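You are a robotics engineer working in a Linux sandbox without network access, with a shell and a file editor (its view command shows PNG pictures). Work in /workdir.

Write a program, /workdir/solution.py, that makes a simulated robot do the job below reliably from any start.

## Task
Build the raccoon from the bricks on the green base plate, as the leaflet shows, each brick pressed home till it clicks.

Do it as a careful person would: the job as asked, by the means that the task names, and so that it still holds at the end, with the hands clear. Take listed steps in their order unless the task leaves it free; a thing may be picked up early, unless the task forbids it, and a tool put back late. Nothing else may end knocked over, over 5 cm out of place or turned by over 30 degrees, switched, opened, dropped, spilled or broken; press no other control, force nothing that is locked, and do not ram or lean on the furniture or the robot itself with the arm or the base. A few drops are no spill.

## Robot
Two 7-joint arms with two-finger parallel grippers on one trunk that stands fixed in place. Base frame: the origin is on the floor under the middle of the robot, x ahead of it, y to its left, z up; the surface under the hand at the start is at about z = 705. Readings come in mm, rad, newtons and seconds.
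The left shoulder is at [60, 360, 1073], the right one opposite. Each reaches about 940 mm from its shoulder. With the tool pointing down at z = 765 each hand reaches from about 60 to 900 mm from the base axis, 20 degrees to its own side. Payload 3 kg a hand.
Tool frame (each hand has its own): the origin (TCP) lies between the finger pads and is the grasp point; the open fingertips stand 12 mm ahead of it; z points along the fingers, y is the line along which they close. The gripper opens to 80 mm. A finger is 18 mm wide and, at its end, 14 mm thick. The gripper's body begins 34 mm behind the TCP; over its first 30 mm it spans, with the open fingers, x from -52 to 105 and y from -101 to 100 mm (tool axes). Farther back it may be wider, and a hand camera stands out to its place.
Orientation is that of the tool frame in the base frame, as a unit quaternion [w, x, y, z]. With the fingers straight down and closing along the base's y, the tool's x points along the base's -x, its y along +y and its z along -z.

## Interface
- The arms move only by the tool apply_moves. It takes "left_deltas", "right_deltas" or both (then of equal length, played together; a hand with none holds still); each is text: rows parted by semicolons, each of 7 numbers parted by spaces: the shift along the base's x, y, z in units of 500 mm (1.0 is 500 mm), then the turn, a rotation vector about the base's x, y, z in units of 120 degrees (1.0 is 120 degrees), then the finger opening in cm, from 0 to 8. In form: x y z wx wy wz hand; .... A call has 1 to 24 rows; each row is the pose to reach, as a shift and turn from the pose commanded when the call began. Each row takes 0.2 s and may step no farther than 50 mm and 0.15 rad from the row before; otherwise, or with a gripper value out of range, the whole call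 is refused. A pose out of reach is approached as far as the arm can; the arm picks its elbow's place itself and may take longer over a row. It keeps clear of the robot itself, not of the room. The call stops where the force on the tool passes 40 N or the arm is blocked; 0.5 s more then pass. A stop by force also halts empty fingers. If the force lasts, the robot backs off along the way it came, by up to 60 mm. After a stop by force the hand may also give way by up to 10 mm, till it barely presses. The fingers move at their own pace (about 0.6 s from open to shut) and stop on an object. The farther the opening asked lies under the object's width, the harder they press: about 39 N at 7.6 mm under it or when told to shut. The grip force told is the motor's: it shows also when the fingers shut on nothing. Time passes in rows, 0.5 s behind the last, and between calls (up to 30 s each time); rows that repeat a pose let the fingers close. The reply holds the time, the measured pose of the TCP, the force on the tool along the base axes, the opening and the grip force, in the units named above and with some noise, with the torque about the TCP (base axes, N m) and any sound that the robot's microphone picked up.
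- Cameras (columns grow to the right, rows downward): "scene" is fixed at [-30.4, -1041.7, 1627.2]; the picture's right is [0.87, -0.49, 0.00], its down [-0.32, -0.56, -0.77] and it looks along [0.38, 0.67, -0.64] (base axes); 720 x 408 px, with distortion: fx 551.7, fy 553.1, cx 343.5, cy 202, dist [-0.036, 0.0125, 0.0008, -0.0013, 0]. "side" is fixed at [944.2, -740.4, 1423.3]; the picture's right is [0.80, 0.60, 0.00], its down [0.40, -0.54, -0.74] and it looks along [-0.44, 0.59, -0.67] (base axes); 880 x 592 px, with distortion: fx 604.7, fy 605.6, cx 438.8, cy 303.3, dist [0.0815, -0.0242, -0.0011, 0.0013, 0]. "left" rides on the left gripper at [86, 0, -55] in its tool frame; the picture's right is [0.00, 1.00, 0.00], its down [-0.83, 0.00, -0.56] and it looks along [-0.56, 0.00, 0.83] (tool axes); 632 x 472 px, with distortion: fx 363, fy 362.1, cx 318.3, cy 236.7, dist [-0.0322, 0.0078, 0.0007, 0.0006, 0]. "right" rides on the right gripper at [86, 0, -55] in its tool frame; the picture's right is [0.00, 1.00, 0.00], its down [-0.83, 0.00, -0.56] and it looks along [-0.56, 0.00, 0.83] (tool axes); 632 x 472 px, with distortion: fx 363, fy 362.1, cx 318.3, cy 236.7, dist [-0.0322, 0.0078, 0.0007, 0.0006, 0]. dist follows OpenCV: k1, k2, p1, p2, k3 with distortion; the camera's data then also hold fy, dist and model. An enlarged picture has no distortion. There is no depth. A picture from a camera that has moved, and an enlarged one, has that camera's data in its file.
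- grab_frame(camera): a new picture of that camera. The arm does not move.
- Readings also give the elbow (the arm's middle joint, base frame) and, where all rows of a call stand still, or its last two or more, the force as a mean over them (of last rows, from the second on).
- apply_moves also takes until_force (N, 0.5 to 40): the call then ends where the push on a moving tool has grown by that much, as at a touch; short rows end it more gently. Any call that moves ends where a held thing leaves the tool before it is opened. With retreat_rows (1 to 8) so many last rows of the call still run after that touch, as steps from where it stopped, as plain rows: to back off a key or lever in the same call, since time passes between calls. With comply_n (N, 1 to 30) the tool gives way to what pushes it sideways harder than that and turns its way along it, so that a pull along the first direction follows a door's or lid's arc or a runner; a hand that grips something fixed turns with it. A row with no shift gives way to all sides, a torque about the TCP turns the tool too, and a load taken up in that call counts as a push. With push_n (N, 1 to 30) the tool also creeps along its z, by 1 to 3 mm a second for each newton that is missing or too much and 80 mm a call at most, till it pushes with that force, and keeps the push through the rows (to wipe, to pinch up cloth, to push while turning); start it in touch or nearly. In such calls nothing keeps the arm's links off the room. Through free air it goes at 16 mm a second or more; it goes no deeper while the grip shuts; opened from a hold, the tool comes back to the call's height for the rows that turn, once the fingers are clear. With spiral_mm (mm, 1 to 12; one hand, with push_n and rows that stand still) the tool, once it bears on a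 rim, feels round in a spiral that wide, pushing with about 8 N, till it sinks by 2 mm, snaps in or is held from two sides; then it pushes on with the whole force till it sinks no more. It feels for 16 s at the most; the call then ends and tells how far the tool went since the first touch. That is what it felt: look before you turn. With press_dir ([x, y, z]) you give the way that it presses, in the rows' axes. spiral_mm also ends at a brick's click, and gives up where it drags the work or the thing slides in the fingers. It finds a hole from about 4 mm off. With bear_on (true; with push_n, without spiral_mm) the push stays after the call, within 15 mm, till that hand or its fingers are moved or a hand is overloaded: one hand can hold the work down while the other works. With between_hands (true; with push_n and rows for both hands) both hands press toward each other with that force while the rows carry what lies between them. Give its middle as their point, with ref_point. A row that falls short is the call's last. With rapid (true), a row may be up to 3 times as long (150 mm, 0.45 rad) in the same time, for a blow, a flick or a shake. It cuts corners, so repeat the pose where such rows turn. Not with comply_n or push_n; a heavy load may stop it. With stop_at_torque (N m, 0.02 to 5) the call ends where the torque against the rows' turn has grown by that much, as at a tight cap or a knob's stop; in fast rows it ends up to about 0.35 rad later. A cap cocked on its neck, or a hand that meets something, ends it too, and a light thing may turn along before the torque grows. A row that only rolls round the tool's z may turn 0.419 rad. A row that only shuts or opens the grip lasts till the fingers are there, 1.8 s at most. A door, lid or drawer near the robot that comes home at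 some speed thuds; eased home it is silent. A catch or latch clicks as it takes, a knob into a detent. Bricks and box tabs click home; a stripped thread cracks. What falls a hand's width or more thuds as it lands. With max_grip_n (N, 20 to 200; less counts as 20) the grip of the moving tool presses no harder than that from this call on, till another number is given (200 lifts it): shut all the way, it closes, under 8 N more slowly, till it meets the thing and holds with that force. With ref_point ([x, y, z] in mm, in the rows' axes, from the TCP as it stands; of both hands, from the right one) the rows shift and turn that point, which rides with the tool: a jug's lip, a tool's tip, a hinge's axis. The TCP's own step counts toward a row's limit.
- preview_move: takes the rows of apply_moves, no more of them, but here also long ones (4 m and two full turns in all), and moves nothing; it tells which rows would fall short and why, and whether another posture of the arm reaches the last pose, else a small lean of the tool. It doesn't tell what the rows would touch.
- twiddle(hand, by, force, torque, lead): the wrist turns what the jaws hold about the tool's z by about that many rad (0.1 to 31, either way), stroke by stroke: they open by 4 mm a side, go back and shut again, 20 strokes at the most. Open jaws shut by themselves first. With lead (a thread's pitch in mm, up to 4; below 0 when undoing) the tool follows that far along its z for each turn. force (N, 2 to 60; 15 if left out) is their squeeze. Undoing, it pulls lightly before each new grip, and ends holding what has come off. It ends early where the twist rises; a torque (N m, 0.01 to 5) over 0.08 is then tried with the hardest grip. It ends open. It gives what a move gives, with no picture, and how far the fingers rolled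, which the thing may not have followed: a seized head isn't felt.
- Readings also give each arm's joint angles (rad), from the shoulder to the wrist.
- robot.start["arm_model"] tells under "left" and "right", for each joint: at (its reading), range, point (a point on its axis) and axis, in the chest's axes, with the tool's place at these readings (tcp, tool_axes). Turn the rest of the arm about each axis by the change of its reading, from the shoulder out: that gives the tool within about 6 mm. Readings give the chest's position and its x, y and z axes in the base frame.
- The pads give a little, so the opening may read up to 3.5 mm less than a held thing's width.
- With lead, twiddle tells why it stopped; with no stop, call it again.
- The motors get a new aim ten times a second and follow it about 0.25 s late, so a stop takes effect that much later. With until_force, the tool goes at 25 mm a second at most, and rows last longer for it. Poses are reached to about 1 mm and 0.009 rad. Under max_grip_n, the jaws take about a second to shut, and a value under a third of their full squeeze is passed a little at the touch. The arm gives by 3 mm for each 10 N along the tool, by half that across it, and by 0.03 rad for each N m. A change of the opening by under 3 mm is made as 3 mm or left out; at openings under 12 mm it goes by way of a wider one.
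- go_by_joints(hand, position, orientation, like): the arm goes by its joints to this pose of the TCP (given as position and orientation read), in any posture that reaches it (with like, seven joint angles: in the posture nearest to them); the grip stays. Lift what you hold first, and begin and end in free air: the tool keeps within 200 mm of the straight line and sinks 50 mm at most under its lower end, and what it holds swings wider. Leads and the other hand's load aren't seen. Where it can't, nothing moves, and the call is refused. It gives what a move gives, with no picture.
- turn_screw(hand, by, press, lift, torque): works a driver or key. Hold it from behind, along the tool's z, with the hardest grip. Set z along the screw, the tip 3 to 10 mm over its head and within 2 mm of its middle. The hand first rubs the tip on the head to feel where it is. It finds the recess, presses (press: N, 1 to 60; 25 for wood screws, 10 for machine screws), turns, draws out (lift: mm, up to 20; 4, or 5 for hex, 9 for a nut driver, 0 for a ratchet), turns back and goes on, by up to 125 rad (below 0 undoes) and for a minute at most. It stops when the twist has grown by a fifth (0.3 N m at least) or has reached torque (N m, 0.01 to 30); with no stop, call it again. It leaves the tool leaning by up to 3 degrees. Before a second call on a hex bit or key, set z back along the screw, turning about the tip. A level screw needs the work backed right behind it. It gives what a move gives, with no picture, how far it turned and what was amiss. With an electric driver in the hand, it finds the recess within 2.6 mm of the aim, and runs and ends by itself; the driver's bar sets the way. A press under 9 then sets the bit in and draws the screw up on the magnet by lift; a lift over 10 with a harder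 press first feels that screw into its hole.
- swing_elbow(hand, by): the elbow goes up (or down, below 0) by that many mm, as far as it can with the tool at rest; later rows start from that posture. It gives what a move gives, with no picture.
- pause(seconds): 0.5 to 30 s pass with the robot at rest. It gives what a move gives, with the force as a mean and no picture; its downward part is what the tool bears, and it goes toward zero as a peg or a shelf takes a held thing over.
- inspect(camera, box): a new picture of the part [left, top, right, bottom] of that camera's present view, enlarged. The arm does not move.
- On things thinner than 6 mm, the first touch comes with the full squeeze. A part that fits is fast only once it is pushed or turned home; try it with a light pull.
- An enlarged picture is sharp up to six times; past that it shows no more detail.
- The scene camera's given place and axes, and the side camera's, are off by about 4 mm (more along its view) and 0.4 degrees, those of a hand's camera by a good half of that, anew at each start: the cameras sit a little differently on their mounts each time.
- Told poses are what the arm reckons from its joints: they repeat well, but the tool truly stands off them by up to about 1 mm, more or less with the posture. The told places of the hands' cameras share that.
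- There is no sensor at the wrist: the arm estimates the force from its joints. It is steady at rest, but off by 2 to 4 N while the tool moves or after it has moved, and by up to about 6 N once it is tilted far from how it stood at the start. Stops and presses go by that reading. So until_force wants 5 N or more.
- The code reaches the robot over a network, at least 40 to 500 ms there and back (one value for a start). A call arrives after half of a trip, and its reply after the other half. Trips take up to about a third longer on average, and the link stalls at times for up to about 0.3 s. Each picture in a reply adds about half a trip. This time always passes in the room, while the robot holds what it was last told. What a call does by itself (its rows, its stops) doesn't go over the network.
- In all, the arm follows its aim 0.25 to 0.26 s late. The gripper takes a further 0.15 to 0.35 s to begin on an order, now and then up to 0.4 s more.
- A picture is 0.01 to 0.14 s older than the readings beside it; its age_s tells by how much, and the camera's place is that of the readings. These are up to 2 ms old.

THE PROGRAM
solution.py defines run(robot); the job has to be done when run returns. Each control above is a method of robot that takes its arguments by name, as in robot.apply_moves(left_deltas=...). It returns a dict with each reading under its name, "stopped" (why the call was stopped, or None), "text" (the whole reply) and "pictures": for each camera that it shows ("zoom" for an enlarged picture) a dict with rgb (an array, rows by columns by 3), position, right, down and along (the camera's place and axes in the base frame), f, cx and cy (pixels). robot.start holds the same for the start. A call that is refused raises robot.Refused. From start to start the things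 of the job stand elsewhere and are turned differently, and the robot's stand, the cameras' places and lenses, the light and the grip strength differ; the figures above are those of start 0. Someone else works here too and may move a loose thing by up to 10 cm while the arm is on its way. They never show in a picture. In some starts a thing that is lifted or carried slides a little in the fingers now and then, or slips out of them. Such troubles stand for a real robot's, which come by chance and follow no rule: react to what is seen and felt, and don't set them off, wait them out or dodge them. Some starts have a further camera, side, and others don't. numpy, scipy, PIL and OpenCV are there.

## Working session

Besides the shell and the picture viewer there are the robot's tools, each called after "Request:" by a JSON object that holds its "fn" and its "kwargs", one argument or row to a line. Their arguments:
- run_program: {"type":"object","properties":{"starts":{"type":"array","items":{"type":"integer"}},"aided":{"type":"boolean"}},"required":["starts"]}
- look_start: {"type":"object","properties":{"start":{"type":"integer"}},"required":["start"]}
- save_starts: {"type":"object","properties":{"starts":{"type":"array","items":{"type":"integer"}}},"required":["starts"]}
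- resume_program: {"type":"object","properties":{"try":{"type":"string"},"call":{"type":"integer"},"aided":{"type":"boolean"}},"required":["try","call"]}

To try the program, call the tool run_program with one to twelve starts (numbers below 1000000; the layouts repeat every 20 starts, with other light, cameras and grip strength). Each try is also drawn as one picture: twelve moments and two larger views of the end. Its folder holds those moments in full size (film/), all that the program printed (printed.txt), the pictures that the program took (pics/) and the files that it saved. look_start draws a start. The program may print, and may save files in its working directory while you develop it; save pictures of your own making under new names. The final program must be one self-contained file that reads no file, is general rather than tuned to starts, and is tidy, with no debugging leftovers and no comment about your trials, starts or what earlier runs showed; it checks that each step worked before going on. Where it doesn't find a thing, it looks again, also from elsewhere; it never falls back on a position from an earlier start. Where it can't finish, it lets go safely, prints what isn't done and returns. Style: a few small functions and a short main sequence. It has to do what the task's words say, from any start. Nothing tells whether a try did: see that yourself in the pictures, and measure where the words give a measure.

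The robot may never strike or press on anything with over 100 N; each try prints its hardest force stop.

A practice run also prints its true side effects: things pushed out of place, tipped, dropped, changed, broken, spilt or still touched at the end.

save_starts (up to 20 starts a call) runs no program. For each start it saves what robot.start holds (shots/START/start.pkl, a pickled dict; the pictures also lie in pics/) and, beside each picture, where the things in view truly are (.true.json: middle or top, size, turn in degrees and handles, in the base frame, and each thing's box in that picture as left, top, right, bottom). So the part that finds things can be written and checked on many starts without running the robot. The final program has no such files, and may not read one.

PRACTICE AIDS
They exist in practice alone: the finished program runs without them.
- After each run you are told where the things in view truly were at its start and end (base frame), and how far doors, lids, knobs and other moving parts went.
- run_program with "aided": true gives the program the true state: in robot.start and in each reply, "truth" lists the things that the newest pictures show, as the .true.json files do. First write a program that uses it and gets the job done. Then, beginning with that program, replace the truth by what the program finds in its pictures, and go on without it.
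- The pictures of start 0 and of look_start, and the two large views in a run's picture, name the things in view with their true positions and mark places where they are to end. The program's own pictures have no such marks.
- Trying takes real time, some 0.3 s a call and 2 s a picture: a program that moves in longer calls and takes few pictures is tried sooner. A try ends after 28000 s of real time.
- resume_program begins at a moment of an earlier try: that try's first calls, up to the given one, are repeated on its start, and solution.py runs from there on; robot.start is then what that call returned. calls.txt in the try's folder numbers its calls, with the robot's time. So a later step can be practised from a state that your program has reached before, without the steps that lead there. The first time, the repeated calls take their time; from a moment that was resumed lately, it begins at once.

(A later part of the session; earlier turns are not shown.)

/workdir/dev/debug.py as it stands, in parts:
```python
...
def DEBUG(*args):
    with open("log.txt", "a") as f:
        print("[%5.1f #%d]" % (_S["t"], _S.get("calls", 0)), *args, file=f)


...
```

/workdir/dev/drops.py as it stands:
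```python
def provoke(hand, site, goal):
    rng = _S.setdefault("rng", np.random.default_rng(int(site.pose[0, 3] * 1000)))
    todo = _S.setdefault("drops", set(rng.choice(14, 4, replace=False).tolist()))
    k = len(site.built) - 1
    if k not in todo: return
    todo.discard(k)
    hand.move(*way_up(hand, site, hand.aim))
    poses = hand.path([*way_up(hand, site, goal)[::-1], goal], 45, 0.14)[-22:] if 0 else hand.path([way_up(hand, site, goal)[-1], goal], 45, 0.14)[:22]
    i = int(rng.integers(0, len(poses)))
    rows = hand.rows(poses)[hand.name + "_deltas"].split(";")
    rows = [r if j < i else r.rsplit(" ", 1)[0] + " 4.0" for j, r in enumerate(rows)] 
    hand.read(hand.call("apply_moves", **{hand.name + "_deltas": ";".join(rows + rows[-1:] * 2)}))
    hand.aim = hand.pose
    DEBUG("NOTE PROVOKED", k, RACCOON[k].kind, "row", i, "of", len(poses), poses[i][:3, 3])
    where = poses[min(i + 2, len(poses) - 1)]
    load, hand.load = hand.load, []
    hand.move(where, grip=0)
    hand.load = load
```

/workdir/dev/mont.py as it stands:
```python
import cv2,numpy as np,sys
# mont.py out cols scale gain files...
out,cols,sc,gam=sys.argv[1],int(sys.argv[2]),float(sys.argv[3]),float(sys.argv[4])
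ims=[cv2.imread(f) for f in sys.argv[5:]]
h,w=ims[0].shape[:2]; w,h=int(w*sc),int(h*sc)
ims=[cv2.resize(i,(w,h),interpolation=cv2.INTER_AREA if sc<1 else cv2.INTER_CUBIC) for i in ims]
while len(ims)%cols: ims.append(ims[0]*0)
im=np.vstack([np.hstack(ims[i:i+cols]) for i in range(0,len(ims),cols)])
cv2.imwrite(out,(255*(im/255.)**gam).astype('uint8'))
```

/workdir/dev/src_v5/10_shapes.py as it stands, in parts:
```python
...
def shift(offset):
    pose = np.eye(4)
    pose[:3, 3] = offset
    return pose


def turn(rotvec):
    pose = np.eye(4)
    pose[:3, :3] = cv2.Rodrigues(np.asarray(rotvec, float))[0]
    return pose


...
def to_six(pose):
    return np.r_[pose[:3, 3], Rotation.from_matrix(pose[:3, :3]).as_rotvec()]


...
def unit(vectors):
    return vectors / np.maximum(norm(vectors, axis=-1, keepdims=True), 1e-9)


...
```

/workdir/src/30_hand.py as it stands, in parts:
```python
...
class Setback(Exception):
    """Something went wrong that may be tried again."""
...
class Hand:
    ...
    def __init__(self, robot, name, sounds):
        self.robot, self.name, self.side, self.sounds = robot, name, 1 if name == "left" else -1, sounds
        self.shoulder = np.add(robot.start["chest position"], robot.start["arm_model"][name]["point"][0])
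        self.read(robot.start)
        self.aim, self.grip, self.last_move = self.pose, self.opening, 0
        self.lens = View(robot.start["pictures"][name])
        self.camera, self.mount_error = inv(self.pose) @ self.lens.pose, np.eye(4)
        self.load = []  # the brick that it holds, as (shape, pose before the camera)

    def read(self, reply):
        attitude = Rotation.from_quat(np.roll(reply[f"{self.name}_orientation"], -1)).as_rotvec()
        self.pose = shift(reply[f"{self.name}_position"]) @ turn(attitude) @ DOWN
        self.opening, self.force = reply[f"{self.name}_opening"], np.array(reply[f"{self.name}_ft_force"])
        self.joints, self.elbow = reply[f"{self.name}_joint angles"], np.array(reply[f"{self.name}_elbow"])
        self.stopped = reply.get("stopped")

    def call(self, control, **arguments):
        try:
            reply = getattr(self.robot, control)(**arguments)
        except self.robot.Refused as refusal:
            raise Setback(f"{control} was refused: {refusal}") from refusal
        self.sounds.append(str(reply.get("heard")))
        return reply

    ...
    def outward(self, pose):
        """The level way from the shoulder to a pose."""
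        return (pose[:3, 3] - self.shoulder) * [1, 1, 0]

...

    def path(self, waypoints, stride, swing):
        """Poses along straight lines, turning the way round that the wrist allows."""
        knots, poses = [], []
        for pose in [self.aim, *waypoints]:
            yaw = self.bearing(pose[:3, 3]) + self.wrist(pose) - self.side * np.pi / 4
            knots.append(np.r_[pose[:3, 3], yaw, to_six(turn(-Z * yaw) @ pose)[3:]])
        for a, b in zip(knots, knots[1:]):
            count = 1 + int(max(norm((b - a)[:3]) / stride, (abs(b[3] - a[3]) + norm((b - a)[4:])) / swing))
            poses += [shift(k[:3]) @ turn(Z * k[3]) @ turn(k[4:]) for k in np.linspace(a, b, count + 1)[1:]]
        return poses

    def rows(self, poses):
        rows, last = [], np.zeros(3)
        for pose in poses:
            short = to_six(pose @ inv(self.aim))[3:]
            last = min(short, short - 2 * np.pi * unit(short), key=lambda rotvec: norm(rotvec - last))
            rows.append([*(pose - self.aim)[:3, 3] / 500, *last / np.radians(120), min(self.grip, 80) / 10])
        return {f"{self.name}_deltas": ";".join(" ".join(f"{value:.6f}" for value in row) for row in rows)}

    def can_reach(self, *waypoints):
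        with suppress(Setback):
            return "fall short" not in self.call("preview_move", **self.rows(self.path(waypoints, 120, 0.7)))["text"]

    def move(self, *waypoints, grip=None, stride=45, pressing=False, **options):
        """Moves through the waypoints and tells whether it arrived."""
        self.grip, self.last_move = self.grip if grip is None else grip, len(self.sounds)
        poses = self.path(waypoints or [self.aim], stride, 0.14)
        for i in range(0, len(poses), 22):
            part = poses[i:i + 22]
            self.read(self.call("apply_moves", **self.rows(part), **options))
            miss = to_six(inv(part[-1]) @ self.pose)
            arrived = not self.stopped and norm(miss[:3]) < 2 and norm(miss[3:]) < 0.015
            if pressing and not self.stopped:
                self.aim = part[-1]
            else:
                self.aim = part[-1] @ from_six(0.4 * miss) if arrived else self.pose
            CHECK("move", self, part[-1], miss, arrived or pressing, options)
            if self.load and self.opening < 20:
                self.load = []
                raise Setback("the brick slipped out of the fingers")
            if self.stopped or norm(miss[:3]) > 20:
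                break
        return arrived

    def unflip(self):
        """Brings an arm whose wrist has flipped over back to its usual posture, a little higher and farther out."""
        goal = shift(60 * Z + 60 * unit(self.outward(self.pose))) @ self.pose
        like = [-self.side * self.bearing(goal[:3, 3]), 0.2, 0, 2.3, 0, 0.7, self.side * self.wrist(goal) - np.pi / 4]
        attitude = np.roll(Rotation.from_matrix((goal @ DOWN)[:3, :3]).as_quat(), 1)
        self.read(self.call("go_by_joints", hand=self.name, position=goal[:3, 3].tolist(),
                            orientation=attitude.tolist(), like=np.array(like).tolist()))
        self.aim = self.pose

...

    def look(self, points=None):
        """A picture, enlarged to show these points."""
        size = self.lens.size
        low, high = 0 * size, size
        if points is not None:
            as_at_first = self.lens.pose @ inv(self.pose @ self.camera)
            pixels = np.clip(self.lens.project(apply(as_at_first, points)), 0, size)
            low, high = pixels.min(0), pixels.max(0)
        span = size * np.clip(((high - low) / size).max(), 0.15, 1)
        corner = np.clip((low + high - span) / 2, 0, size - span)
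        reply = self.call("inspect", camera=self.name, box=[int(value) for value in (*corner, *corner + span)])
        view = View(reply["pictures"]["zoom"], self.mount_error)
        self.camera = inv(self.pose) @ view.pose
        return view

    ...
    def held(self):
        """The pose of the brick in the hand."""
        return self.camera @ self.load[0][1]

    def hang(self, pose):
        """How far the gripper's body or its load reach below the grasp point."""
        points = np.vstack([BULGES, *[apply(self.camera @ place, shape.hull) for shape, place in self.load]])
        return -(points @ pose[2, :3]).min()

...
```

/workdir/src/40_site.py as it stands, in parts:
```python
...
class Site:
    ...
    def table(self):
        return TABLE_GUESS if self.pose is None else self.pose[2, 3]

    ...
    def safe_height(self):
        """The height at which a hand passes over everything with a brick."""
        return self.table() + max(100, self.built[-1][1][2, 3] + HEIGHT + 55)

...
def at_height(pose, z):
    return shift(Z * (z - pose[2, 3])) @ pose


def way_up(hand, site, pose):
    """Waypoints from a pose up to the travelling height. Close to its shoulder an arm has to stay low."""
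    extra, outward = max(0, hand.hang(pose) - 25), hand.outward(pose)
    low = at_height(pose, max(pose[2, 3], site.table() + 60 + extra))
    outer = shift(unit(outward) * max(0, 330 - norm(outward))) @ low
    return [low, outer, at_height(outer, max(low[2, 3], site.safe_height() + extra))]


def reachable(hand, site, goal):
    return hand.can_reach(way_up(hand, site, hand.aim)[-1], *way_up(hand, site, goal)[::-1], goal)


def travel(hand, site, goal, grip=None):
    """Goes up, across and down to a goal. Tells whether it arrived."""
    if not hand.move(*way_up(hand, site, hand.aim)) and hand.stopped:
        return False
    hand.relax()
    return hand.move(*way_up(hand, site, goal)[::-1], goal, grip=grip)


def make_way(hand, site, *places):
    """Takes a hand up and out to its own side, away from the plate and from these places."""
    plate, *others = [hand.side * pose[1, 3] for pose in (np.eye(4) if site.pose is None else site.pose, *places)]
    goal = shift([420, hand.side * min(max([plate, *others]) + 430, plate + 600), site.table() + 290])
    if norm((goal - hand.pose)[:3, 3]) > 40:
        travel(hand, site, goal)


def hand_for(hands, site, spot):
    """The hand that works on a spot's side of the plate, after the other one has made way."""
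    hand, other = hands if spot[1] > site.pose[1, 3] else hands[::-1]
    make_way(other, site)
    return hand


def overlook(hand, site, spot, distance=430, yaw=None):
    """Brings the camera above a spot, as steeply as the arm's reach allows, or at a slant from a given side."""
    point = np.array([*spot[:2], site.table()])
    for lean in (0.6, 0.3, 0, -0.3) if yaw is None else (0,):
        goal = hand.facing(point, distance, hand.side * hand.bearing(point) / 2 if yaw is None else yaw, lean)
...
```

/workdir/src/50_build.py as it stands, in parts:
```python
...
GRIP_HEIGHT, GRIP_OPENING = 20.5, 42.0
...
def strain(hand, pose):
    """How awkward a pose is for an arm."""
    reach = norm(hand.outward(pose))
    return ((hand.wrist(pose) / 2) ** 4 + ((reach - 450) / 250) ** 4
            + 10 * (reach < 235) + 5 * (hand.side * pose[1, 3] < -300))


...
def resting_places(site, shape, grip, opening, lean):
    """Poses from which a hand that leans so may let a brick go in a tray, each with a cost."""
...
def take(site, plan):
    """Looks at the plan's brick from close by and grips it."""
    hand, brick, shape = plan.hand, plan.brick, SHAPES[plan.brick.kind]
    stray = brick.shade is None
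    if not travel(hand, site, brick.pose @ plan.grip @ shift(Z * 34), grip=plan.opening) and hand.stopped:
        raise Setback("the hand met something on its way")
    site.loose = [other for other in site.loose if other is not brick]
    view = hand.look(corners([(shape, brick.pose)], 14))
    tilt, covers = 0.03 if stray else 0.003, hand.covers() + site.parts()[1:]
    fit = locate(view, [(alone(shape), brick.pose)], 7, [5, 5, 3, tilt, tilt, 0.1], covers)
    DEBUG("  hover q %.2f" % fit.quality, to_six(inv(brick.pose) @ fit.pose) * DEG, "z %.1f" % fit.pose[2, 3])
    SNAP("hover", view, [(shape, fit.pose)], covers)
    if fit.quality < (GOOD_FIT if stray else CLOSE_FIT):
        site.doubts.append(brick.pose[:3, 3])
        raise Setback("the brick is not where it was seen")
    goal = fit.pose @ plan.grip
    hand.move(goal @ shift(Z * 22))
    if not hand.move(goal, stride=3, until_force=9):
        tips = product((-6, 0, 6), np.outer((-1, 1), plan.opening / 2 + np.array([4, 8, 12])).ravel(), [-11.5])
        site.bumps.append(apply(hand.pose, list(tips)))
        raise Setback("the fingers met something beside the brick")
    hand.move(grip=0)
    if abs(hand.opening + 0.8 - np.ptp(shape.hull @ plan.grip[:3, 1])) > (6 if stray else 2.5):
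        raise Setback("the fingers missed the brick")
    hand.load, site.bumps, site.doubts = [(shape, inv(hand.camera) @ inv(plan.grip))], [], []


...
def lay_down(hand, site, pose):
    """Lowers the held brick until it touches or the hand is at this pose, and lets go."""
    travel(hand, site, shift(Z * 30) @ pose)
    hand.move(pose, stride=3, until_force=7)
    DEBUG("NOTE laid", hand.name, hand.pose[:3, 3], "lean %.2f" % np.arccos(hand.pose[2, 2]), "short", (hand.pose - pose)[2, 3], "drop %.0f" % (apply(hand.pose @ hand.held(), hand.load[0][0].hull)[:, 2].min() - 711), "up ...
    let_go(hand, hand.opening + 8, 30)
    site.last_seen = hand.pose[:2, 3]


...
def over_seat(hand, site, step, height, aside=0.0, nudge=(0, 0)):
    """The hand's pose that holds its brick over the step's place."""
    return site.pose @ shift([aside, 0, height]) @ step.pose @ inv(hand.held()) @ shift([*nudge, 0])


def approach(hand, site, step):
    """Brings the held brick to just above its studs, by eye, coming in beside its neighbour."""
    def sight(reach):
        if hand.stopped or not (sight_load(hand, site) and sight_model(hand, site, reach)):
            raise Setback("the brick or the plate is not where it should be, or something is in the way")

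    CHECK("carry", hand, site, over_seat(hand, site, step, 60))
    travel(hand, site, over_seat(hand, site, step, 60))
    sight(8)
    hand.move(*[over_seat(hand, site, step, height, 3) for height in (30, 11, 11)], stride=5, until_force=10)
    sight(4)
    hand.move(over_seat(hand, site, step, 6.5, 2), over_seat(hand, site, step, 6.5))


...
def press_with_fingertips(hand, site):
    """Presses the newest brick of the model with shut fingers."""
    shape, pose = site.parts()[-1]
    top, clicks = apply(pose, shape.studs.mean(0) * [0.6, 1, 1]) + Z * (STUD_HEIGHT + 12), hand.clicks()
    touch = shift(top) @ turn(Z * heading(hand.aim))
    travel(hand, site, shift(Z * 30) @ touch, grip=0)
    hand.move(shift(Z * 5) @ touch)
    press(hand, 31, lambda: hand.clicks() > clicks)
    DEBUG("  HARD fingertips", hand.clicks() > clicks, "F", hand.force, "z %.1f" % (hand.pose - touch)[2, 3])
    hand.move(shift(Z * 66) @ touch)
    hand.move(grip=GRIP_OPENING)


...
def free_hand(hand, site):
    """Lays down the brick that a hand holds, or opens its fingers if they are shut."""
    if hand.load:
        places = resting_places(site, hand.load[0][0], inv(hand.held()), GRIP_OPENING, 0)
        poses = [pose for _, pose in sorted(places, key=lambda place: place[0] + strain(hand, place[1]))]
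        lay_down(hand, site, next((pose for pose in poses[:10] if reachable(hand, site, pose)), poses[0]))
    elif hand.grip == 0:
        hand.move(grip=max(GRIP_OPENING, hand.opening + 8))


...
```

```bash
cd /workdir && awk '($1>=118 && $1<=135)||($1>=484 && $1<=514)||($1>=684&&$1<=712)' runs/029_start26/posture.txt | grep right | cut -c1-140; grep -E '#(12[0-9]|50[0-9])\]' runs/029_start26/log.txt | cut -c1-520; sed -n '120,129p;498,508p' runs/029_start26/calls.txt | tr '\n' ';'
```

```text
119 right [ 357. -146.  733.] wrist 5 off -103 [ 279. -330. 1313.] [ 0.01  0.5   0.36  2.61 -1.24  0.18  0.08]
120 right [ 357. -146.  732.] wrist 5 off -103 [ 280. -329. 1312.] [ 0.01  0.5   0.36  2.61 -1.25  0.18  0.09]
121 right [ 357. -146.  732.] wrist 4 off -102 [ 280. -328. 1312.] [ 0.01  0.5   0.36  2.61 -1.26  0.18  0.1 ]
122 right [ 357. -146.  732.] wrist 4 off -102 [ 280. -328. 1312.] [ 0.01  0.5   0.35  2.61 -1.26  0.17  0.1 ]
123 right [ 357. -147.  801.] wrist 4 off -77 [ 208. -348. 1364.] [-0.3   0.25  0.75  2.77 -0.74  0.25 -0.33]
127 right [ 357. -147.  806.] wrist 4 off -72 [ 201. -347. 1367.] [-0.34  0.23  0.8   2.78 -0.69  0.26 -0.37]
128 right [ 350. -348.  806.] wrist 10 off -23 [ 147. -380. 1387.] [-1.22  0.04  1.14  3.03 -0.37  0.09 -0.72]
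131 right [ 390. -347.  806.] wrist 10 off -50 [ 167. -406. 1378.] [-0.96  0.14  0.83  2.9  -0.58  0.18 -0.55]
132 right [ 428. -106. 1040.] wrist -61 off 93 [ 111. -212. 1359.] [-1.36 -0.38  1.79  1.97  0.37  1.72 -0.07]
135 right [ 428. -106. 1040.] wrist -61 off 93 [ 111. -212. 1359.] [-1.36 -0.38  1.79  1.97  0.37  1.72 -0.07]
498 right [ 420. -568.  996.] wrist -15 off -162 [ -23. -499. 1357.] [-2.58  0.59  2.07  2.56 -0.62  0.99 -0.05]
500 right [ 302. -643.  760.] wrist -10 off -183 [  16. -590. 1300.] [-2.04  0.62  0.89  2.62 -1.36  0.48  0.34]
502 right [ 302. -641.  748.] wrist -10 off -186 [  20. -599. 1292.] [-1.99  0.65  0.84  2.6  -1.43  0.47  0.39]
503 right [ 302. -642.  727.] wrist -10 off -195 [  23. -616. 1273.] [-1.94  0.71  0.77  2.56 -1.51  0.47  0.44]
504 right [ 302. -642.  727.] wrist -10 off -195 [  23. -616. 1273.] [-1.94  0.72  0.77  2.56 -1.51  0.47  0.44]
505 right [ 302. -642.  900.] wrist -10 off -170 [ -59. -482. 1352.] [-2.83  0.56  1.82  2.75 -0.86  0.74 -0.01]
507 right [ 321. -450.  902.] wrist 33 off -190 [ -93. -508. 1321.] [-2.72  0.81  2.1   3.03 -0.96  0.87 -0.72]
510 right [ 321. -450.  902.] wrist 32 off -190 [ -93. -508. 1321.] [-2.72  0.81  2.1   3.03 -0.96  0.87 -0.72]
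513 right [ 321. -450.  902.] wrist 32 off -190 [ -93. -508. 1321.] [-2.72  0.81  2.1   3.03 -0.96  0.87 -0.72]
514 right [ 321. -450.  902.] wrist 32 off -190 [ -93. -508. 1321.] [-2.72  0.81  2.1   3.03 -0.96  0.87 -0.72]
686 right [ 320. -450.  980.] wrist 33 off -247 [-147. -550. 1240.] [-2.64  1.18  2.21  2.95 -0.87  1.29 -0.68]
688 right [369. 119. 913.] wrist -16 off 86 [  78. -173. 1340.] [-1.34 -0.41  2.32  2.12  0.43  0.78 -0.79]
689 right [370. 119. 913.] wrist -16 off 87 [  78. -173. 1340.] [-1.34 -0.41  2.32  2.12  0.43  0.78 -0.79]
690 right [370. 119. 913.] wrist -16 off 87 [  78. -173. 1340.] [-1.34 -0.41  2.32  2.12  0.43  0.78 -0.79]
691 right [370. 119. 913.] wrist -16 off 87 [  78. -173. 1340.] [-1.34 -0.41  2.32  2.12  0.43  0.78 -0.79]
692 right [370. 119. 913.] wrist -16 off 87 [  78. -173. 1340.] [-1.34 -0.41  2.32  2.12  0.43  0.78 -0.79]
694 right [370. 119. 913.] wrist -16 off 87 [  78. -173. 1340.] [-1.34 -0.41  2.32  2.12  0.43  0.78 -0.79]
695 right [ 434. -112. 1042.] wrist -60 off 74 [ 120. -232. 1367.] [-1.42 -0.3   1.85  1.98  0.31  1.69 -0.03]
698 right [ 433. -112. 1042.] wrist -60 off 73 [ 120. -232. 1367.] [-1.42 -0.3   1.85  1.98  0.31  1.69 -0.03]
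699 right [ 427. -117.  967.] wrist -60 off 95 [ 126. -202. 1351.] [-1.5  -0.41  1.96  2.09  0.4   1.55 -0.1 ]
701 right [ 427. -117.  967.] wrist -60 off 95 [ 126. -202. 1351.] [-1.5  -0.41  1.96  2.09  0.4   1.55 -0.1 ]
702 right [ 420. -573.  996.] wrist -15 off 68 [  87. -297. 1392.] [-1.17 -0.35  0.64  2.59  0.27  0.86 -0.74]
712 right [ 420. -573.  996.] wrist -15 off 68 [  87. -297. 1392.] [-1.17 -0.35  0.64  2.59  0.27  0.86 -0.74]
[177.6 #120]     press F [-0.8 -0.1 15.6] click op 30.7
[177.6 #120]   SEATED black 2x3 True F [-0.8 -0.1 15.6] held [ -0.26  -0.17 -20.24] flip 1.0
[181.7 #124]   VERIFY q 0.83 [ 0.05  0.01  0.01 -0.03 -0.33 -0.02] clicks 2
[181.7 #126] plan 2x2 right cost 0.4 [ 0.   0.  20.5] 42.0 wrist [ 17.62 -83.43] r 314 refused 0
[186.0 #128]   move #128 right goal [ 329.02 -522.54  765.35] miss [108.74 137.83  40.08   0.21  -0.42  25.73] F [ 0.5 -0.7 -0.8] op 41.9 {} ["right hand out of reach, approached as far as the arm can: row 5 (row 5: the arm would meet the robot's body; short by 12.0 mm and 0.035 rad)"]
[186.0 #129]   hover q 0.00 [ 0.  0.  0. -0. -0.  0.] z 710.9
[186.0 #129] SETBACK the brick is not where it was seen
[706.8 #501]   hover q 0.94 [ 0.56 -0.59 -0.52  0.01  0.04  0.24] z 705.8
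[714.4 #505] elbow right [ 302.1 -641.6  899.6] [ -59.  -481.8 1352. ] [-2.83  0.56  1.82  2.75 -0.86  0.74 -0.01]
[718.3 #507]   move #507 right goal [ 346.53 -186.16  905.55] miss [ -70.25  255.79   -3.31   -0.2    -0.06 -100.56] F [ 0.   0.6 -0.4] op 30.7 {} ["right hand out of reach, approached as far as the arm can: row 10 (row 10: the arm would meet the robot's body; short by 16.0 mm and 0.105 rad)"]
120 177.6 s apply_moves;121 178.8 s apply_moves;122 180.6 s apply_moves;123 181.7 s apply_moves;124 182.0 s inspect;125 182.6 s preview_move;126 182.8 s preview_move;127 184.2 s apply_moves;128 186.0 s apply_moves;129 186.3 s inspect;498 702.7 s apply_moves;499 704.1 s swing_elbow;500 706.8 s apply_moves;501 707.1 s inspect;502 708.2 s apply_moves;503 710.5 s apply_moves;504 712.4 s apply_moves;505 714.4 s apply_moves;506 715.5 s swing_elbow;507 718.3 s apply_moves;508 718.5 s inspect;
```

```bash
cd /workdir && grep -E '#3(4[6-9]|5[0-9]|6[0-9]|7[0-2])\]' runs/029_start24/log.txt | cut -c1-420; echo; grep -E '#1(6[0-9]|7[0-9]|8[0-3])\]' runs/029_start32/log.txt | cut -c1-220
```

```text
[441.4 #348]     touch F [ 0.7  1.6 12.3] None
[442.4 #349]     press F [-0.2  0.3 13.8] None op 30.8
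[442.4 #351]   PROBE white 2x4 (0, 0) [ 0.1   0.97  4.05 -0.15 -0.11 -0.21] F [-0.2  0.3 13.8] held [  0.18  -0.6  -20.2 ]
[446.2 #353]     touch F [0.9 0.1 9.1] None
[447.3 #354]     press F [ 0.3  0.9 11.1] None op 30.8
[448.3 #355]     press F [-1.3  0.5 14.6] None op 30.8
[448.3 #357]   PROBE white 2x4 (0, 0) [-0.24  0.15  3.02  0.01 -0.34  0.22] F [-1.3  0.5 14.6] held [  0.45  -0.66 -20.15]
[450.1 #358]     press F [ 0.1 -0.4 15.9] None op 30.8
[451.1 #359]     press F [-0.6  0.3 17.9] None op 30.8
[452.1 #360]     press F [-1.   1.1 19.6] None op 30.8
[453.2 #361]     press F [-2.4  2.5 23.6] None op 30.8
[454.3 #362]     press F [-3.2  3.3 25.6] None op 30.8
[455.5 #363]   move #363 left goal [ 508.5  -149.37  777.05] miss [-0.03  2.49 11.25  0.16 -0.26 -0.1 ] F [ 1.1 -0.7  1.8] op 30.8 {} ['heard: click', 'stops so far: 1, the hardest at 40 N', 'stopped in row 2 (left hand): the force on the tool passed its limit at 40 N (the readings are from after the stop); the commanded pose is now the measured one']
[455.5 #363]     press F [ 1.1 -0.7  1.8] click op 30.8
[455.5 #363]   SEATED white 2x4 True F [ 1.1 -0.7  1.8] held [  0.45  -0.66 -20.15] flip 1.0
[458.5 #367]   VERIFY q 0.91 [-0.08  0.04  0.11  0.04 -0.06  0.09] clicks 10
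[458.5 #369] plan 2x6 left cost 0.7 [ 0.   0.  20.5] 42.0 wrist [-28.02 -37.96] r 415 refused 0
[464.0 #372]   hover q 0.85 [ 0.07  0.31 -0.21  0.03  0.13  0.05] z 710.2

[207.6 #169]     touch F [-1.9 -2.  10.2] None
[208.6 #170]     press F [-1.4 -1.7 12.4] None op 30.6
[209.6 #171]     press F [-1.8 -2.  13.8] None op 30.6
[209.6 #173]   PROBE grey 2x6 (0, 0) [0.1  0.1  3.23 0.19 0.19 0.02] F [-1.8 -2.  13.8] held [  0.68   1.21 -20.24]
[210.9 #174]     press F [-1.7 -1.7 19.1] None op 30.6
[211.9 #175]     press F [-1.8 -2.1 20.9] None op 30.6
[212.8 #176]   move #176 right goal [364.97  10.27 744.33] miss [ 0.84 -2.06  7.87 -0.19 -0.    0.04] F [-0.9 -1.6 18.3] op 30.6 {} ['heard: pop']
[212.8 #176]     press F [-0.9 -1.6 18.3] pop op 30.6
[213.8 #177]   move #177 right goal [365.04  10.35 743.03] miss [ 0.81 -1.97  8.97 -0.14 -0.11  0.04] F [-1.  -2.  20.3] op 30.6 {} ['heard: click, click']
[213.8 #177]     press F [-1.  -2.  20.3] click, click op 30.6
[213.8 #177]   SEATED grey 2x6 True F [-1.  -2.  20.3] held [  0.68   1.21 -20.24] flip -1.0
[217.1 #181]   VERIFY q 0.86 [-0.22  0.06 -0.24  0.07  0.19 -0.07] clicks 4
```

```bash
cd /workdir && cat > dev/post.py <<'E'
import glob,re,sys,numpy as np
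for d in sorted(sum([glob.glob('/workdir/runs/%s_*'%p) for p in sys.argv[1:]],[])):
    R=[]
    for l in open(d+'/posture.txt'):
        v=[float(x) for x in re.findall(r'-?\d+\.?\d*(?:e-?\d+)?',l)]
        R.append([1 if 'left' in l else -1]+v)
    R=np.array(R); out=[]
    for s in (1,-1):
        r=R[R[:,0]==s]
        if len(r)<5: continue
        q=r[:,10:17]; bear=np.arctan2(r[:,3]-360*s,r[:,2]-60)
        dev=q[:,0]+s*bear
        out.append("%s n%3d q1dev %5.2f..%5.2f q3 %5.2f..%5.2f n(|q3|>1.5) %3d q2min %5.2f |off|max %3.0f elbx %4.0f"%('L' if s>0 else 'R',len(r),dev.min(),dev.max(),q[:,2].min(),q[:,2].max(),(abs(q[:,2])>1.5).sum(),q[:,1].min(),abs(r[:,6]).max(),r[:,7].min()))
    log=open(d+'/log.txt').read()
    print(d[14:].ljust(12),' | '.join(out),'swings',log.count('] elbow'),'flips',log.count('flipped'),'oor',log.count('out of reach'))
E
python3 dev/post.py 028 029 | grep -v 'start16 *swi'; python3 - <<'E'
import pickle
d=pickle.load(open('/workdir/shots/0/start.pkl','rb'))
m=d['arm_model']['right']
for k,v in m.items(): print(k,v)
E
```

```text
028_start1   L n102 q1dev -0.70.. 0.20 q3 -0.21.. 0.68 n(|q3|>1.5)   0 q2min -0.47 |off|max 147 elbx  -11 | R n222 q1dev -1.35.. 0.32 q3 -0.33.. 1.05 n(|q3|>1.5)   0 q2min -0.46 |off|max 206 elbx   -7 swings 3 flips 0 oor 0
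028_start18  L n141 q1dev -0.67.. 0.84 q3 -0.85.. 0.66 n(|q3|>1.5)   0 q2min -0.62 |off|max 145 elbx  -26 | R n217 q1dev -1.12.. 0.43 q3 -0.43.. 0.93 n(|q3|>1.5)   0 q2min -0.46 |off|max 195 elbx   -7 swings 5 flips 0 oor 0
028_start19   swings 0 flips 0 oor 0
028_start22  L n157 q1dev -0.88.. 0.93 q3 -0.94.. 0.79 n(|q3|>1.5)   0 q2min -0.77 |off|max 188 elbx  -12 | R n149 q1dev -1.24.. 0.36 q3 -0.36.. 1.22 n(|q3|>1.5)   0 q2min -0.53 |off|max 212 elbx   -7 swings 4 flips 0 oor 0
028_start23  L n156 q1dev -0.88.. 0.79 q3 -0.81.. 0.75 n(|q3|>1.5)   0 q2min -0.58 |off|max 152 elbx  -24 | R n153 q1dev -0.80.. 0.83 q3 -0.84.. 0.72 n(|q3|>1.5)   0 q2min -0.69 |off|max 159 elbx  -15 swings 5 flips 0 oor 0
028_start24   swings 0 flips 0 oor 0
028_start27  L n116 q1dev -0.74.. 0.62 q3 -0.65.. 0.69 n(|q3|>1.5)   0 q2min -0.55 |off|max 150 elbx  -19 | R n207 q1dev -1.43.. 0.35 q3 -0.51.. 1.24 n(|q3|>1.5)   0 q2min -0.46 |off|max 211 elbx   -7 swings 5 flips 0 oor 0
029_start16  L n175 q1dev -0.82.. 0.61 q3 -0.63.. 0.75 n(|q3|>1.5)   0 q2min -0.57 |off|max 165 elbx  -10 | R n149 q1dev -2.00.. 0.14 q3 -0.15.. 2.09 n(|q3|>1.5)   9 q2min -0.55 |off|max 211 elbx   -7 swings 8 flips 0 oor 0
029_start19  L n156 q1dev -1.00.. 0.47 q3 -0.66.. 0.93 n(|q3|>1.5)   0 q2min -0.59 |off|max 177 elbx  -13 | R n144 q1dev -1.37.. 0.38 q3 -0.54.. 1.06 n(|q3|>1.5)   0 q2min -0.47 |off|max 226 elbx  -11 swings 3 flips 0 oor 0
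029_start24  L n159 q1dev -0.63.. 0.83 q3 -0.78.. 0.64 n(|q3|>1.5)   0 q2min -0.57 |off|max 136 elbx  -16 | R n163 q1dev -1.17.. 0.49 q3 -0.49.. 0.95 n(|q3|>1.5)   0 q2min -0.46 |off|max 198 elbx   -7 swings 4 flips 0 oor 0
029_start25  L n 54 q1dev -0.74.. 0.33 q3 -0.34.. 0.72 n(|q3|>1.5)   0 q2min -0.50 |off|max 155 elbx  -15 | R n276 q1dev -1.47.. 2.13 q3 -2.51.. 1.12 n(|q3|>1.5)   9 q2min -0.81 |off|max 225 elbx  -42 swings 6 flips 0 oor 0
029_start26  L n171 q1dev -0.88.. 0.14 q3 -0.15.. 0.79 n(|q3|>1.5)   0 q2min -0.51 |off|max 171 elbx  -17 | R n341 q1dev -2.46.. 0.10 q3 -0.10.. 2.53 n(|q3|>1.5) 211 q2min -0.85 |off|max 247 elbx -147 swings 10 flips 0 oor 6
029_start28  L n112 q1dev -0.87.. 0.92 q3 -0.93.. 0.78 n(|q3|>1.5)   0 q2min -0.72 |off|max 176 elbx  -22 | R n196 q1dev -1.33.. 2.50 q3 -2.69.. 1.59 n(|q3|>1.5)  20 q2min -1.00 |off|max 256 elbx -137 swings 10 flips 0 oor 0
029_start29  L n151 q1dev -0.78.. 0.74 q3 -0.75.. 0.69 n(|q3|>1.5)   0 q2min -0.63 |off|max 147 elbx  -12 | R n169 q1dev -1.18.. 0.76 q3 -0.88.. 0.97 n(|q3|>1.5)   0 q2min -0.46 |off|max 204 elbx   -8 swings 4 flips 0 oor 0
029_start30  L n154 q1dev -1.12.. 0.77 q3 -0.85.. 0.93 n(|q3|>1.5)   0 q2min -0.62 |off|max 188 elbx  -26 | R n157 q1dev -1.22.. 0.45 q3 -0.39.. 0.99 n(|q3|>1.5)   0 q2min -0.53 |off|max 207 elbx  -10 swings 2 flips 0 oor 0
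029_start31  L n163 q1dev -0.84.. 0.75 q3 -0.76.. 0.75 n(|q3|>1.5)   0 q2min -0.64 |off|max 161 elbx  -13 | R n147 q1dev -1.30.. 0.13 q3 -0.14.. 1.03 n(|q3|>1.5)   0 q2min -0.47 |off|max 216 elbx   -7 swings 4 flips 0 oor 0
029_start32  L n154 q1dev -1.16.. 0.57 q3 -0.59.. 0.95 n(|q3|>1.5)   0 q2min -0.54 |off|max 192 elbx  -18 | R n148 q1dev -1.25.. 0.30 q3 -0.26.. 1.01 n(|q3|>1.5)   0 q2min -0.46 |off|max 224 elbx   -8 swings 2 flips 0 oor 0
029_start33  L n174 q1dev -1.21.. 0.41 q3 -0.57.. 1.11 n(|q3|>1.5)   0 q2min -0.56 |off|max 201 elbx   -5 | R n140 q1dev -1.43.. 0.62 q3 -0.63.. 1.09 n(|q3|>1.5)   0 q2min -0.52 |off|max 232 elbx  -17 swings 3 flips 0 oor 0
029_start34  L n117 q1dev -0.72.. 0.53 q3 -0.55.. 0.71 n(|q3|>1.5)   0 q2min -0.50 |off|max 152 elbx  -14 | R n190 q1dev -1.18.. 0.28 q3 -0.46.. 1.00 n(|q3|>1.5)   0 q2min -0.46 |off|max 196 elbx   -7 swings 3 flips 0 oor 0
at [0.23108, -0.12182, 0.09861, 2.31797, 0.01466, 0.94161, 0.31974]
range [[-2.86234, 2.86234], [-1.72788, 1.72788], [-2.86234, 2.86234], [0.10472, 3.03687], [-2.86234, 2.86234], [-0.57596, 3.12414], [-3.64774, 2.07694]]
point [[60.0, -360.0, 0.0], [60.0, -360.0, 0.0], [22.6, -368.8, 313.7], [100.1, -342.2, 323.6], [440.9, -227.8, 165.5], [440.9, -227.8, 165.5], [524.8, -200.0, 58.8]]
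axis [[0.0, 0.0, 1.0], [-0.2291, 0.9734, 0.0], [-0.1184, -0.0279, 0.9926], [-0.3232, 0.9463, -0.012], [0.7692, 0.2553, -0.5858], [-0.315, 0.9491, -0.0001], [0.0031, 0.001, -1.0]]
slides [False, False, False, False, False, False, False]
tcp [525.1, -199.9, -41.2]
tool_axes [[-1.0, -0.0007, -0.0031], [-0.0007, 1.0, 0.001], [0.0031, 0.001, -1.0]]
```

```bash
cd /workdir; cat > dev/fk.py <<'E'
exec(open('/workdir/dev/vt.py').read())
import re
m=pickle.load(open('/workdir/shots/0/start.pkl','rb'))['arm_model']['right']
def fk(q):
    T=np.eye(4)
    for a,p,ax,v in zip(m['at'],m['point'],m['axis'],q):
        T=T@shift(p)@turn(np.array(ax)*(v-a))@shift(-np.array(p))
    t=shift(m['tcp']); t[:3,:3]=np.array(m['tool_axes']).T
    return shift([0,0,1073])@T@t
def ik(goal,like):
    f=lambda q:np.r_[to_six(inv(goal)@fk(q))*[1,1,1,300,300,300],(q-like)*.3]
    return least_squares(f,like).x
seen=0
for d in ('029_start16','029_start25','029_start26','029_start28','029_start33','028_start27'):
    last=-9
    for l in open('/workdir/runs/%s/posture.txt'%d):
        v=[float(x) for x in re.findall(r'-?\d+\.?\d*(?:e-?\d+)?',l)]
        q=np.array(v[9:16])
        if 'right' in l and abs(q[2])>1.2 and v[3]>800 and v[0]-last>25:
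            last=v[0]; a=fk(q); out=(a[:3,3]-[60,-360,0])*[1,1,0]; b=np.arctan2(out[1],out[0])
            g=shift(60*Z+60*unit(out))@a
            q2=ik(g,np.array([b,.2,0,2.3,0,.7,-np.radians(v[4])-np.pi/4]))
            P=np.array([fk(q+(q2-q)*s) for s in np.linspace(0,1,21)])
            line=a[:3,3]+np.linspace(0,1,21)[:,None]*(g-a)[:3,3]
            print(d,int(v[0]),a[:3,3].round(),q,'->',q2,'dev %.0f sink %.0f tilt %.0f'%(norm(P[:,:3,3]-line,axis=1).max(),a[2,3]-P[:,2,3].min(),np.degrees(np.arccos(np.clip(P[:,:3,2]@a[:3,2],-1,1))).max()))
E
python3 dev/fk.py
```

```text
029_start16 458 [ 410. -101.  907.] [-0.72 -0.2   1.4   2.6   0.36  0.6   0.55] -> [ 0.64 -0.01 -0.    2.38  0.    0.77  0.81] dev 29 sink 0 tilt 4
029_start25 288 [ 420. -630.  998.] [ 0.75 -0.81 -1.3   2.43 -0.87  1.16 -0.  ] -> [-0.64 -0.1   0.    2.22 -0.    1.01 -0.64] dev 105 sink 0 tilt 10
029_start25 318 [ 420. -630.  998.] [ 0.75 -0.81 -1.3   2.43 -0.87  1.16 -0.  ] -> [-0.64 -0.1   0.    2.22 -0.    1.01 -0.64] dev 105 sink 0 tilt 10
029_start25 370 [ 367. -480.  825.] [ 1.13 -0.2  -1.7   2.89 -0.73  0.3  -3.  ] -> [-0.37 -0.09 -0.    2.76  0.    0.48 -3.51] dev 27 sink 0 tilt 3
029_start25 525 [ 356. -579.  902.] [ 0.48 -0.53 -1.26  2.77 -0.81  0.72 -1.55] -> [-0.64 -0.19 -0.    2.6   0.01  0.73 -2.12] dev 46 sink 0 tilt 5
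029_start26 132 [ 428. -104. 1040.] [-1.36 -0.38  1.79  1.97  0.37  1.72 -0.07] -> [0.54 0.25 0.01 1.63 0.13 1.85 0.22] dev 111 sink 0 tilt 12
029_start26 171 [ 486. -463. 1042.] [-1.42  0.26  1.28  2.   -0.21  1.68  0.1 ] -> [-0.22  0.23 -0.    1.65 -0.04  1.86 -0.09] dev 20 sink 0 tilt 3
029_start26 212 [ 336. -146.  812.] [-0.89  0.54  1.27  2.76 -1.23  0.55 -1.41] -> [ 0.66 -0.01  0.    2.7  -0.01  0.44 -2.25] dev 79 sink 36 tilt 14
029_start26 268 [ 420. -569.  996.] [-2.58  0.59  2.07  2.56 -0.62  0.99 -0.06] -> [-0.52 -0.19 -0.    2.33  0.    1.01 -0.53] dev 151 sink 117 tilt 22
029_start26 372 [ 418. -566.  994.] [-2.59  0.59  2.08  2.57 -0.62  0.99 -0.05] -> [-0.52 -0.2   0.    2.34 -0.    1.01 -0.52] dev 152 sink 118 tilt 22
029_start26 498 [ 420. -569.  996.] [-2.58  0.59  2.07  2.56 -0.62  0.99 -0.05] -> [-0.52 -0.19 -0.    2.33  0.    1.01 -0.52] dev 151 sink 117 tilt 22
029_start26 524 [ 321. -450.  900.] [-2.71  0.8   2.09  3.03 -0.96  0.86 -0.72] -> [-0.33 -0.49 -0.    2.87  0.    0.76 -1.35] dev 194 sink 111 tilt 37
029_start26 552 [ 322. -452.  929.] [-2.7   0.96  2.13  3.01 -0.95  1.03 -0.7 ] -> [-0.34 -0.55  0.    2.84 -0.    0.85 -1.35] dev 219 sink 132 tilt 44
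029_start26 578 [ 320. -449.  913.] [-2.69  0.9   2.09  3.02 -0.97  0.97 -0.71] -> [-0.33 -0.52  0.    2.86 -0.    0.81 -1.36] dev 208 sink 121 tilt 41
029_start26 604 [ 318. -451.  903.] [-2.72  0.82  2.1   3.03 -0.95  0.89 -0.73] -> [-0.34 -0.5   0.    2.87 -0.    0.78 -1.36] dev 196 sink 112 tilt 38
029_start26 630 [ 319. -453.  922.] [-2.69  0.96  2.09  3.01 -0.97  1.03 -0.7 ] -> [-0.34 -0.54 -0.    2.85  0.01  0.84 -1.36] dev 217 sink 127 tilt 44
029_start26 656 [ 320. -449.  914.] [-2.7   0.89  2.1   3.02 -0.95  0.96 -0.72] -> [-0.33 -0.52 -0.    2.86  0.01  0.82 -1.36] dev 207 sink 121 tilt 41
029_start26 682 [ 321. -451.  907.] [-2.72  0.84  2.1   3.03 -0.96  0.89 -0.73] -> [-0.33 -0.51 -0.    2.87  0.01  0.77 -1.37] dev 202 sink 117 tilt 39
029_start26 718 [373. 117. 900.] [-1.21 -0.53  2.17  2.11  0.61  0.81 -0.91] -> [ 0.99  0.36 -0.    1.87 -0.    0.9  -0.5 ] dev 234 sink 0 tilt 22
029_start28 35 [ 308. -194.  815.] [-0.74  0.21  1.47  3.04  0.87 -0.17 -1.3 ] -> [ 0.79 -0.16 -0.17  2.95  0.38  0.18 -0.88] dev 35 sink 8 tilt 5
029_start28 222 [ 301. -136.  830.] [ 2.53  0.62 -1.47  2.83  1.24  0.65 -2.18] -> [ 0.75 -0.11  0.    2.76 -0.01  0.49 -1.34] dev 112 sink 57 tilt 20
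029_start28 275 [ 419. -602.  992.] [ 1.35  0.59 -1.97  2.51  0.66  1.   -1.09] -> [-0.59 -0.14 -0.    2.28  0.    1.   -0.6 ] dev 143 sink 109 tilt 20
029_start28 302 [ 332. -180.  836.] [ 2.55  0.18 -1.8   2.92  0.59  0.32 -1.94] -> [ 0.58 -0.14  0.    2.76 -0.    0.52 -1.53] dev 52 sink 18 tilt 9
029_start28 435 [ 315. -203.  904.] [-0.46 -1.    1.27  2.93  1.16  1.08 -1.93] -> [ 0.55 -0.41 -0.    2.8   0.01  0.75 -1.16] dev 59 sink 0 tilt 4
029_start28 464 [ 333. -180.  861.] [-0.48 -0.41  1.29  2.9   0.87  0.52 -2.13] -> [ 0.58 -0.21  0.    2.76 -0.    0.59 -1.53] dev 32 sink 0 tilt 3
028_start27 318 [ 394. -180.  837.] [-0.87  0.2   1.24  2.76 -0.56  0.37 -0.52] -> [ 0.49 -0.    0.    2.6  -0.01  0.55 -0.91] dev 30 sink 5 tilt 5
```

```bash
cd /workdir && python3 dev/mont.py dev/a.jpg 2 1.0 1 shots/5/pics/000_scene.png shots/3/pics/000_scene.png; python3 - <<'E'
import pickle
for s in range(20):
    d=pickle.load(open('/workdir/shots/%d/start.pkl'%s,'rb'))
    print(s,d['left_position'],d['right_position'],end=' | ')
E
```

```text
0 [639.2, 270.0, 953.7] [525.1, -199.9, 1031.8] | 1 [517.1, 196.5, 1033.2] [516.8, -256.8, 950.0] | 2 [455.7, 281.9, 1022.6] [556.0, -179.5, 971.7] | 3 [466.5, 332.9, 994.6] [603.2, -43.2, 957.7] | 4 [557.3, 149.3, 959.1] [589.7, -295.3, 990.5] | 5 [616.5, 143.8, 1039.2] [418.5, -319.4, 1011.3] | 6 [518.2, 126.9, 953.4] [573.7, -271.3, 994.7] | 7 [481.2, 63.9, 975.8] [470.3, -273.9, 958.0] | 8 [550.2, 100.3, 970.1] [451.5, -295.9, 1011.1] | 9 [549.4, 335.8, 971.0] [621.6, -231.4, 1014.6] | 10 [458.4, 271.9, 1034.5] [552.6, -155.0, 1036.1] | 11 [616.1, 242.1, 1008.5] [517.8, -228.5, 942.4] | 12 [412.7, 338.7, 954.1] [482.0, -53.0, 944.8] | 13 [543.2, 367.1, 1040.2] [480.3, -68.0, 1008.0] | 14 [538.2, 235.5, 988.0] [582.5, -272.3, 1048.8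] | 15 [619.4, 268.9, 1033.0] [512.3, -207.3, 1006.1] | 16 [459.8, 297.6, 995.6] [591.2, -218.9, 1016.5] | 17 [417.2, 360.2, 960.4] [607.0, -107.3, 976.8] | 18 [507.6, 207.8, 1028.2] [493.1, -271.9, 1047.3] | 19 [607.0, 336.2, 1005.1] [604.6, -152.0, 961.8] | 
```

View /workdir/dev/a.jpg

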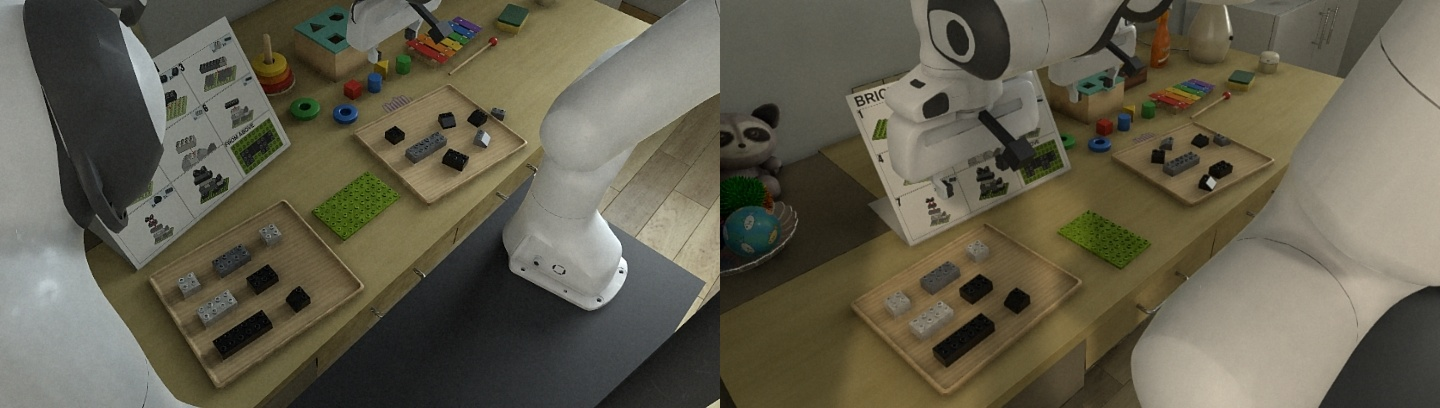

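```bash
cd /workdir && python3 - <<'E'
def sub(p,a,b):
    s=open(p).read(); assert s.count(a)==1,(p,a); open(p,'w').write(s.replace(a,b))
p='src/30_hand.py'
sub(p,'''    def path(self, waypoints, stride, swing):
        """Poses along straight lines, turning the way round that the wrist allows."""
        knots, poses = [], []
        for pose in [self.aim, *waypoints]:
''','''    def kept_out(self, pose):
        """The pose, shifted outward if it is so close to the shoulder that the arm would have to fold too tightly."""
        return shift(unit(self.outward(pose)) * max(0, 330 - norm(self.outward(pose)))) @ pose

    def path(self, waypoints, stride, swing):
        """Poses along straight lines from the first waypoint on, turning the way round that the wrist allows."""
        knots, poses = [], []
        for pose in waypoints:
''')
sub(p,'''            return "fall short" not in self.call("preview_move", **self.rows(self.path(waypoints, 120, 0.7)))["text"]
''','''            rows = self.rows(self.path([self.aim, *waypoints], 120, 0.7))
            return "fall short" not in self.call("preview_move", **rows)["text"]
''')
sub(p,'poses = self.path(waypoints or [self.aim], stride, 0.14)','poses = self.path([self.aim, *(waypoints or [self.aim])], stride, 0.14)')
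s=open(p).read()
i,j=s.index('    def unflip'),s.index('    def look(')
s=s[:i]+'''    def untwist(self, height):
        """Brings the arm back to its usual posture, straight ahead of its shoulder at this height."""
        home = shift([*self.shoulder[:2] + [540, 0], height])
        if self.move(home):
            self.raise_elbow()
        with suppress(Setback):
            self.read(self.call("go_by_joints", hand=self.name, position=home[:3, 3].tolist(),
                                orientation=[0, 0, 1, 0], like=[0, 0.1, 0, 2.1, 0, 0.9, 0]))
            self.aim = self.pose
        DEBUG("NOTE untwisted", self.name, self.pose[:3, 3], np.array(self.joints))

    def twisted(self):
        """Tells whether the upper arm or the wrist has turned so far that the arm may get stuck."""
        return abs(self.joints[2]) > 1.4 or abs(self.joints[4]) > 2

    def raise_elbow(self):
        """Swings the elbow back up where it has drifted aside."""
        if abs(np.cross(unit(self.outward(self.pose)), self.elbow - self.shoulder)[2]) > 100:
            DEBUG("elbow", self.name, self.pose[:3, 3], self.elbow, np.array(self.joints))
            with suppress(Setback):
                self.read(self.call("swing_elbow", hand=self.name, by=150))

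'''+s[j:]
open(p,'w').write(s)
sub(p,'''        self.load = []  # the brick that it holds, as (shape, pose before the camera)
''','''        self.load = []  # the brick that it holds, as (shape, pose before the camera)
        self.origin = None  # the pose at which it took that brick
''')
p='src/40_site.py'
s=open(p).read()
i,j=s.index('def way_up'),s.index('def make_way')
s=s[:i]+'''def way_up(hand, site, pose):
    """Waypoints from a pose up to the travelling height. Close to its shoulder an arm has to stay low."""
    extra = max(0, hand.hang(pose) - 25)
    low = at_height(pose, max(pose[2, 3], site.table() + 60 + extra))
    return [low, hand.kept_out(low), at_height(hand.kept_out(low), max(low[2, 3], site.safe_height() + extra))]


def way_across(hand, site, goal):
    """Waypoints from above the hand, past its shoulder at a distance, and down to a goal."""
    start, down = way_up(hand, site, hand.aim)[-1], way_up(hand, site, goal)[::-1]
    nearest = min(hand.path([start, down[0]], 20, 1), key=lambda pose: norm(hand.outward(pose)))
    return [start, hand.kept_out(nearest), *down, goal]


def reachable(hand, site, goal):
    return hand.can_reach(*way_across(hand, site, goal))


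def travel(hand, site, goal, grip=None):
    """Goes up, across and down to a goal, if need be again from a better posture. Tells whether it arrived."""
    for stuck in (False, True):
        hand.move(*way_up(hand, site, hand.aim))
        if hand.stopped:
            return False
        if stuck or hand.twisted():
            DEBUG("NOTE twisted", hand.name, stuck, hand.pose[:3, 3], np.array(hand.joints))
            hand.untwist(site.table() + 320)
        hand.raise_elbow()
        if hand.move(*way_across(hand, site, goal), grip=grip) or hand.stopped:
            return not hand.stopped
    return False


def arrive(hand, site, goal, grip=None):
    if not travel(hand, site, goal, grip):
        raise Setback("the hand does not get to its place")


'''+s[j:]
open(p,'w').write(s)
p='src/50_build.py'
sub(p,'''    if not travel(hand, site, brick.pose @ plan.grip @ shift(Z * 34), grip=plan.opening) and hand.stopped:
        raise Setback("the hand met something on its way")
''','''    arrive(hand, site, brick.pose @ plan.grip @ shift(Z * 34), grip=plan.opening)
''')
sub(p,'''    hand.load, site.bumps, site.doubts = [(shape, inv(hand.camera) @ inv(plan.grip))], [], []
''','''    hand.load, hand.origin = [(shape, inv(hand.camera) @ inv(plan.grip))], goal
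    site.bumps, site.doubts = [], []
''')
sub(p,'''    travel(hand, site, shift(Z * 30) @ pose)
    hand.move(pose, stride=3, until_force=7)
''','''    arrive(hand, site, shift(Z * 30) @ pose)
    hand.move(pose - 0, stride=3, until_force=7)
'''.replace(' - 0',''))
sub(p,'''    travel(hand, site, over_seat(hand, site, step, 60))
''','''    arrive(hand, site, over_seat(hand, site, step, 60))
''')
sub(p,'''    travel(hand, site, shift(Z * 30) @ touch, grip=0)
''','''    arrive(hand, site, shift(Z * 30) @ touch, grip=0)
''')
sub(p,'''    """Lays down the brick that a hand holds, or opens its fingers if they are shut."""
    if hand.load:
        places = resting_places(site, hand.load[0][0], inv(hand.held()), GRIP_OPENING, 0)
        poses = [pose for _, pose in sorted(places, key=lambda place: place[0] + strain(hand, place[1]))]
        lay_down(hand, site, next((pose for pose in poses[:10] if reachable(hand, site, pose)), poses[0]))
''','''    """Puts back the brick that a hand holds, or opens its fingers if they are shut."""
    if hand.load:
        lay_down(hand, site, shift(-Z * 2) @ hand.origin)
''')
sub('dev/drops.py','''poses = hand.path([*way_up(hand, site, goal)[::-1], goal], 45, 0.14)[-22:] if 0 else hand.path([way_up(hand, site, goal)[-1], goal], 45, 0.14)[:22]''','''poses = hand.path([hand.aim, way_up(hand, site, goal)[-1], goal], 45, 0.14)[:22]''')
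E
grep -n 'hand.path\|self.path\|relax\|unflip' src/*.py dev/debug.py; python3 dev/build.py final
```

```text
src/30_hand.py:84:            rows = self.rows(self.path([self.aim, *waypoints], 120, 0.7))
src/30_hand.py:90:        poses = self.path([self.aim, *(waypoints or [self.aim])], stride, 0.14)
src/40_site.py:89:    nearest = min(hand.path([start, down[0]], 20, 1), key=lambda pose: norm(hand.outward(pose)))
final 1229 lines; longest 120
```

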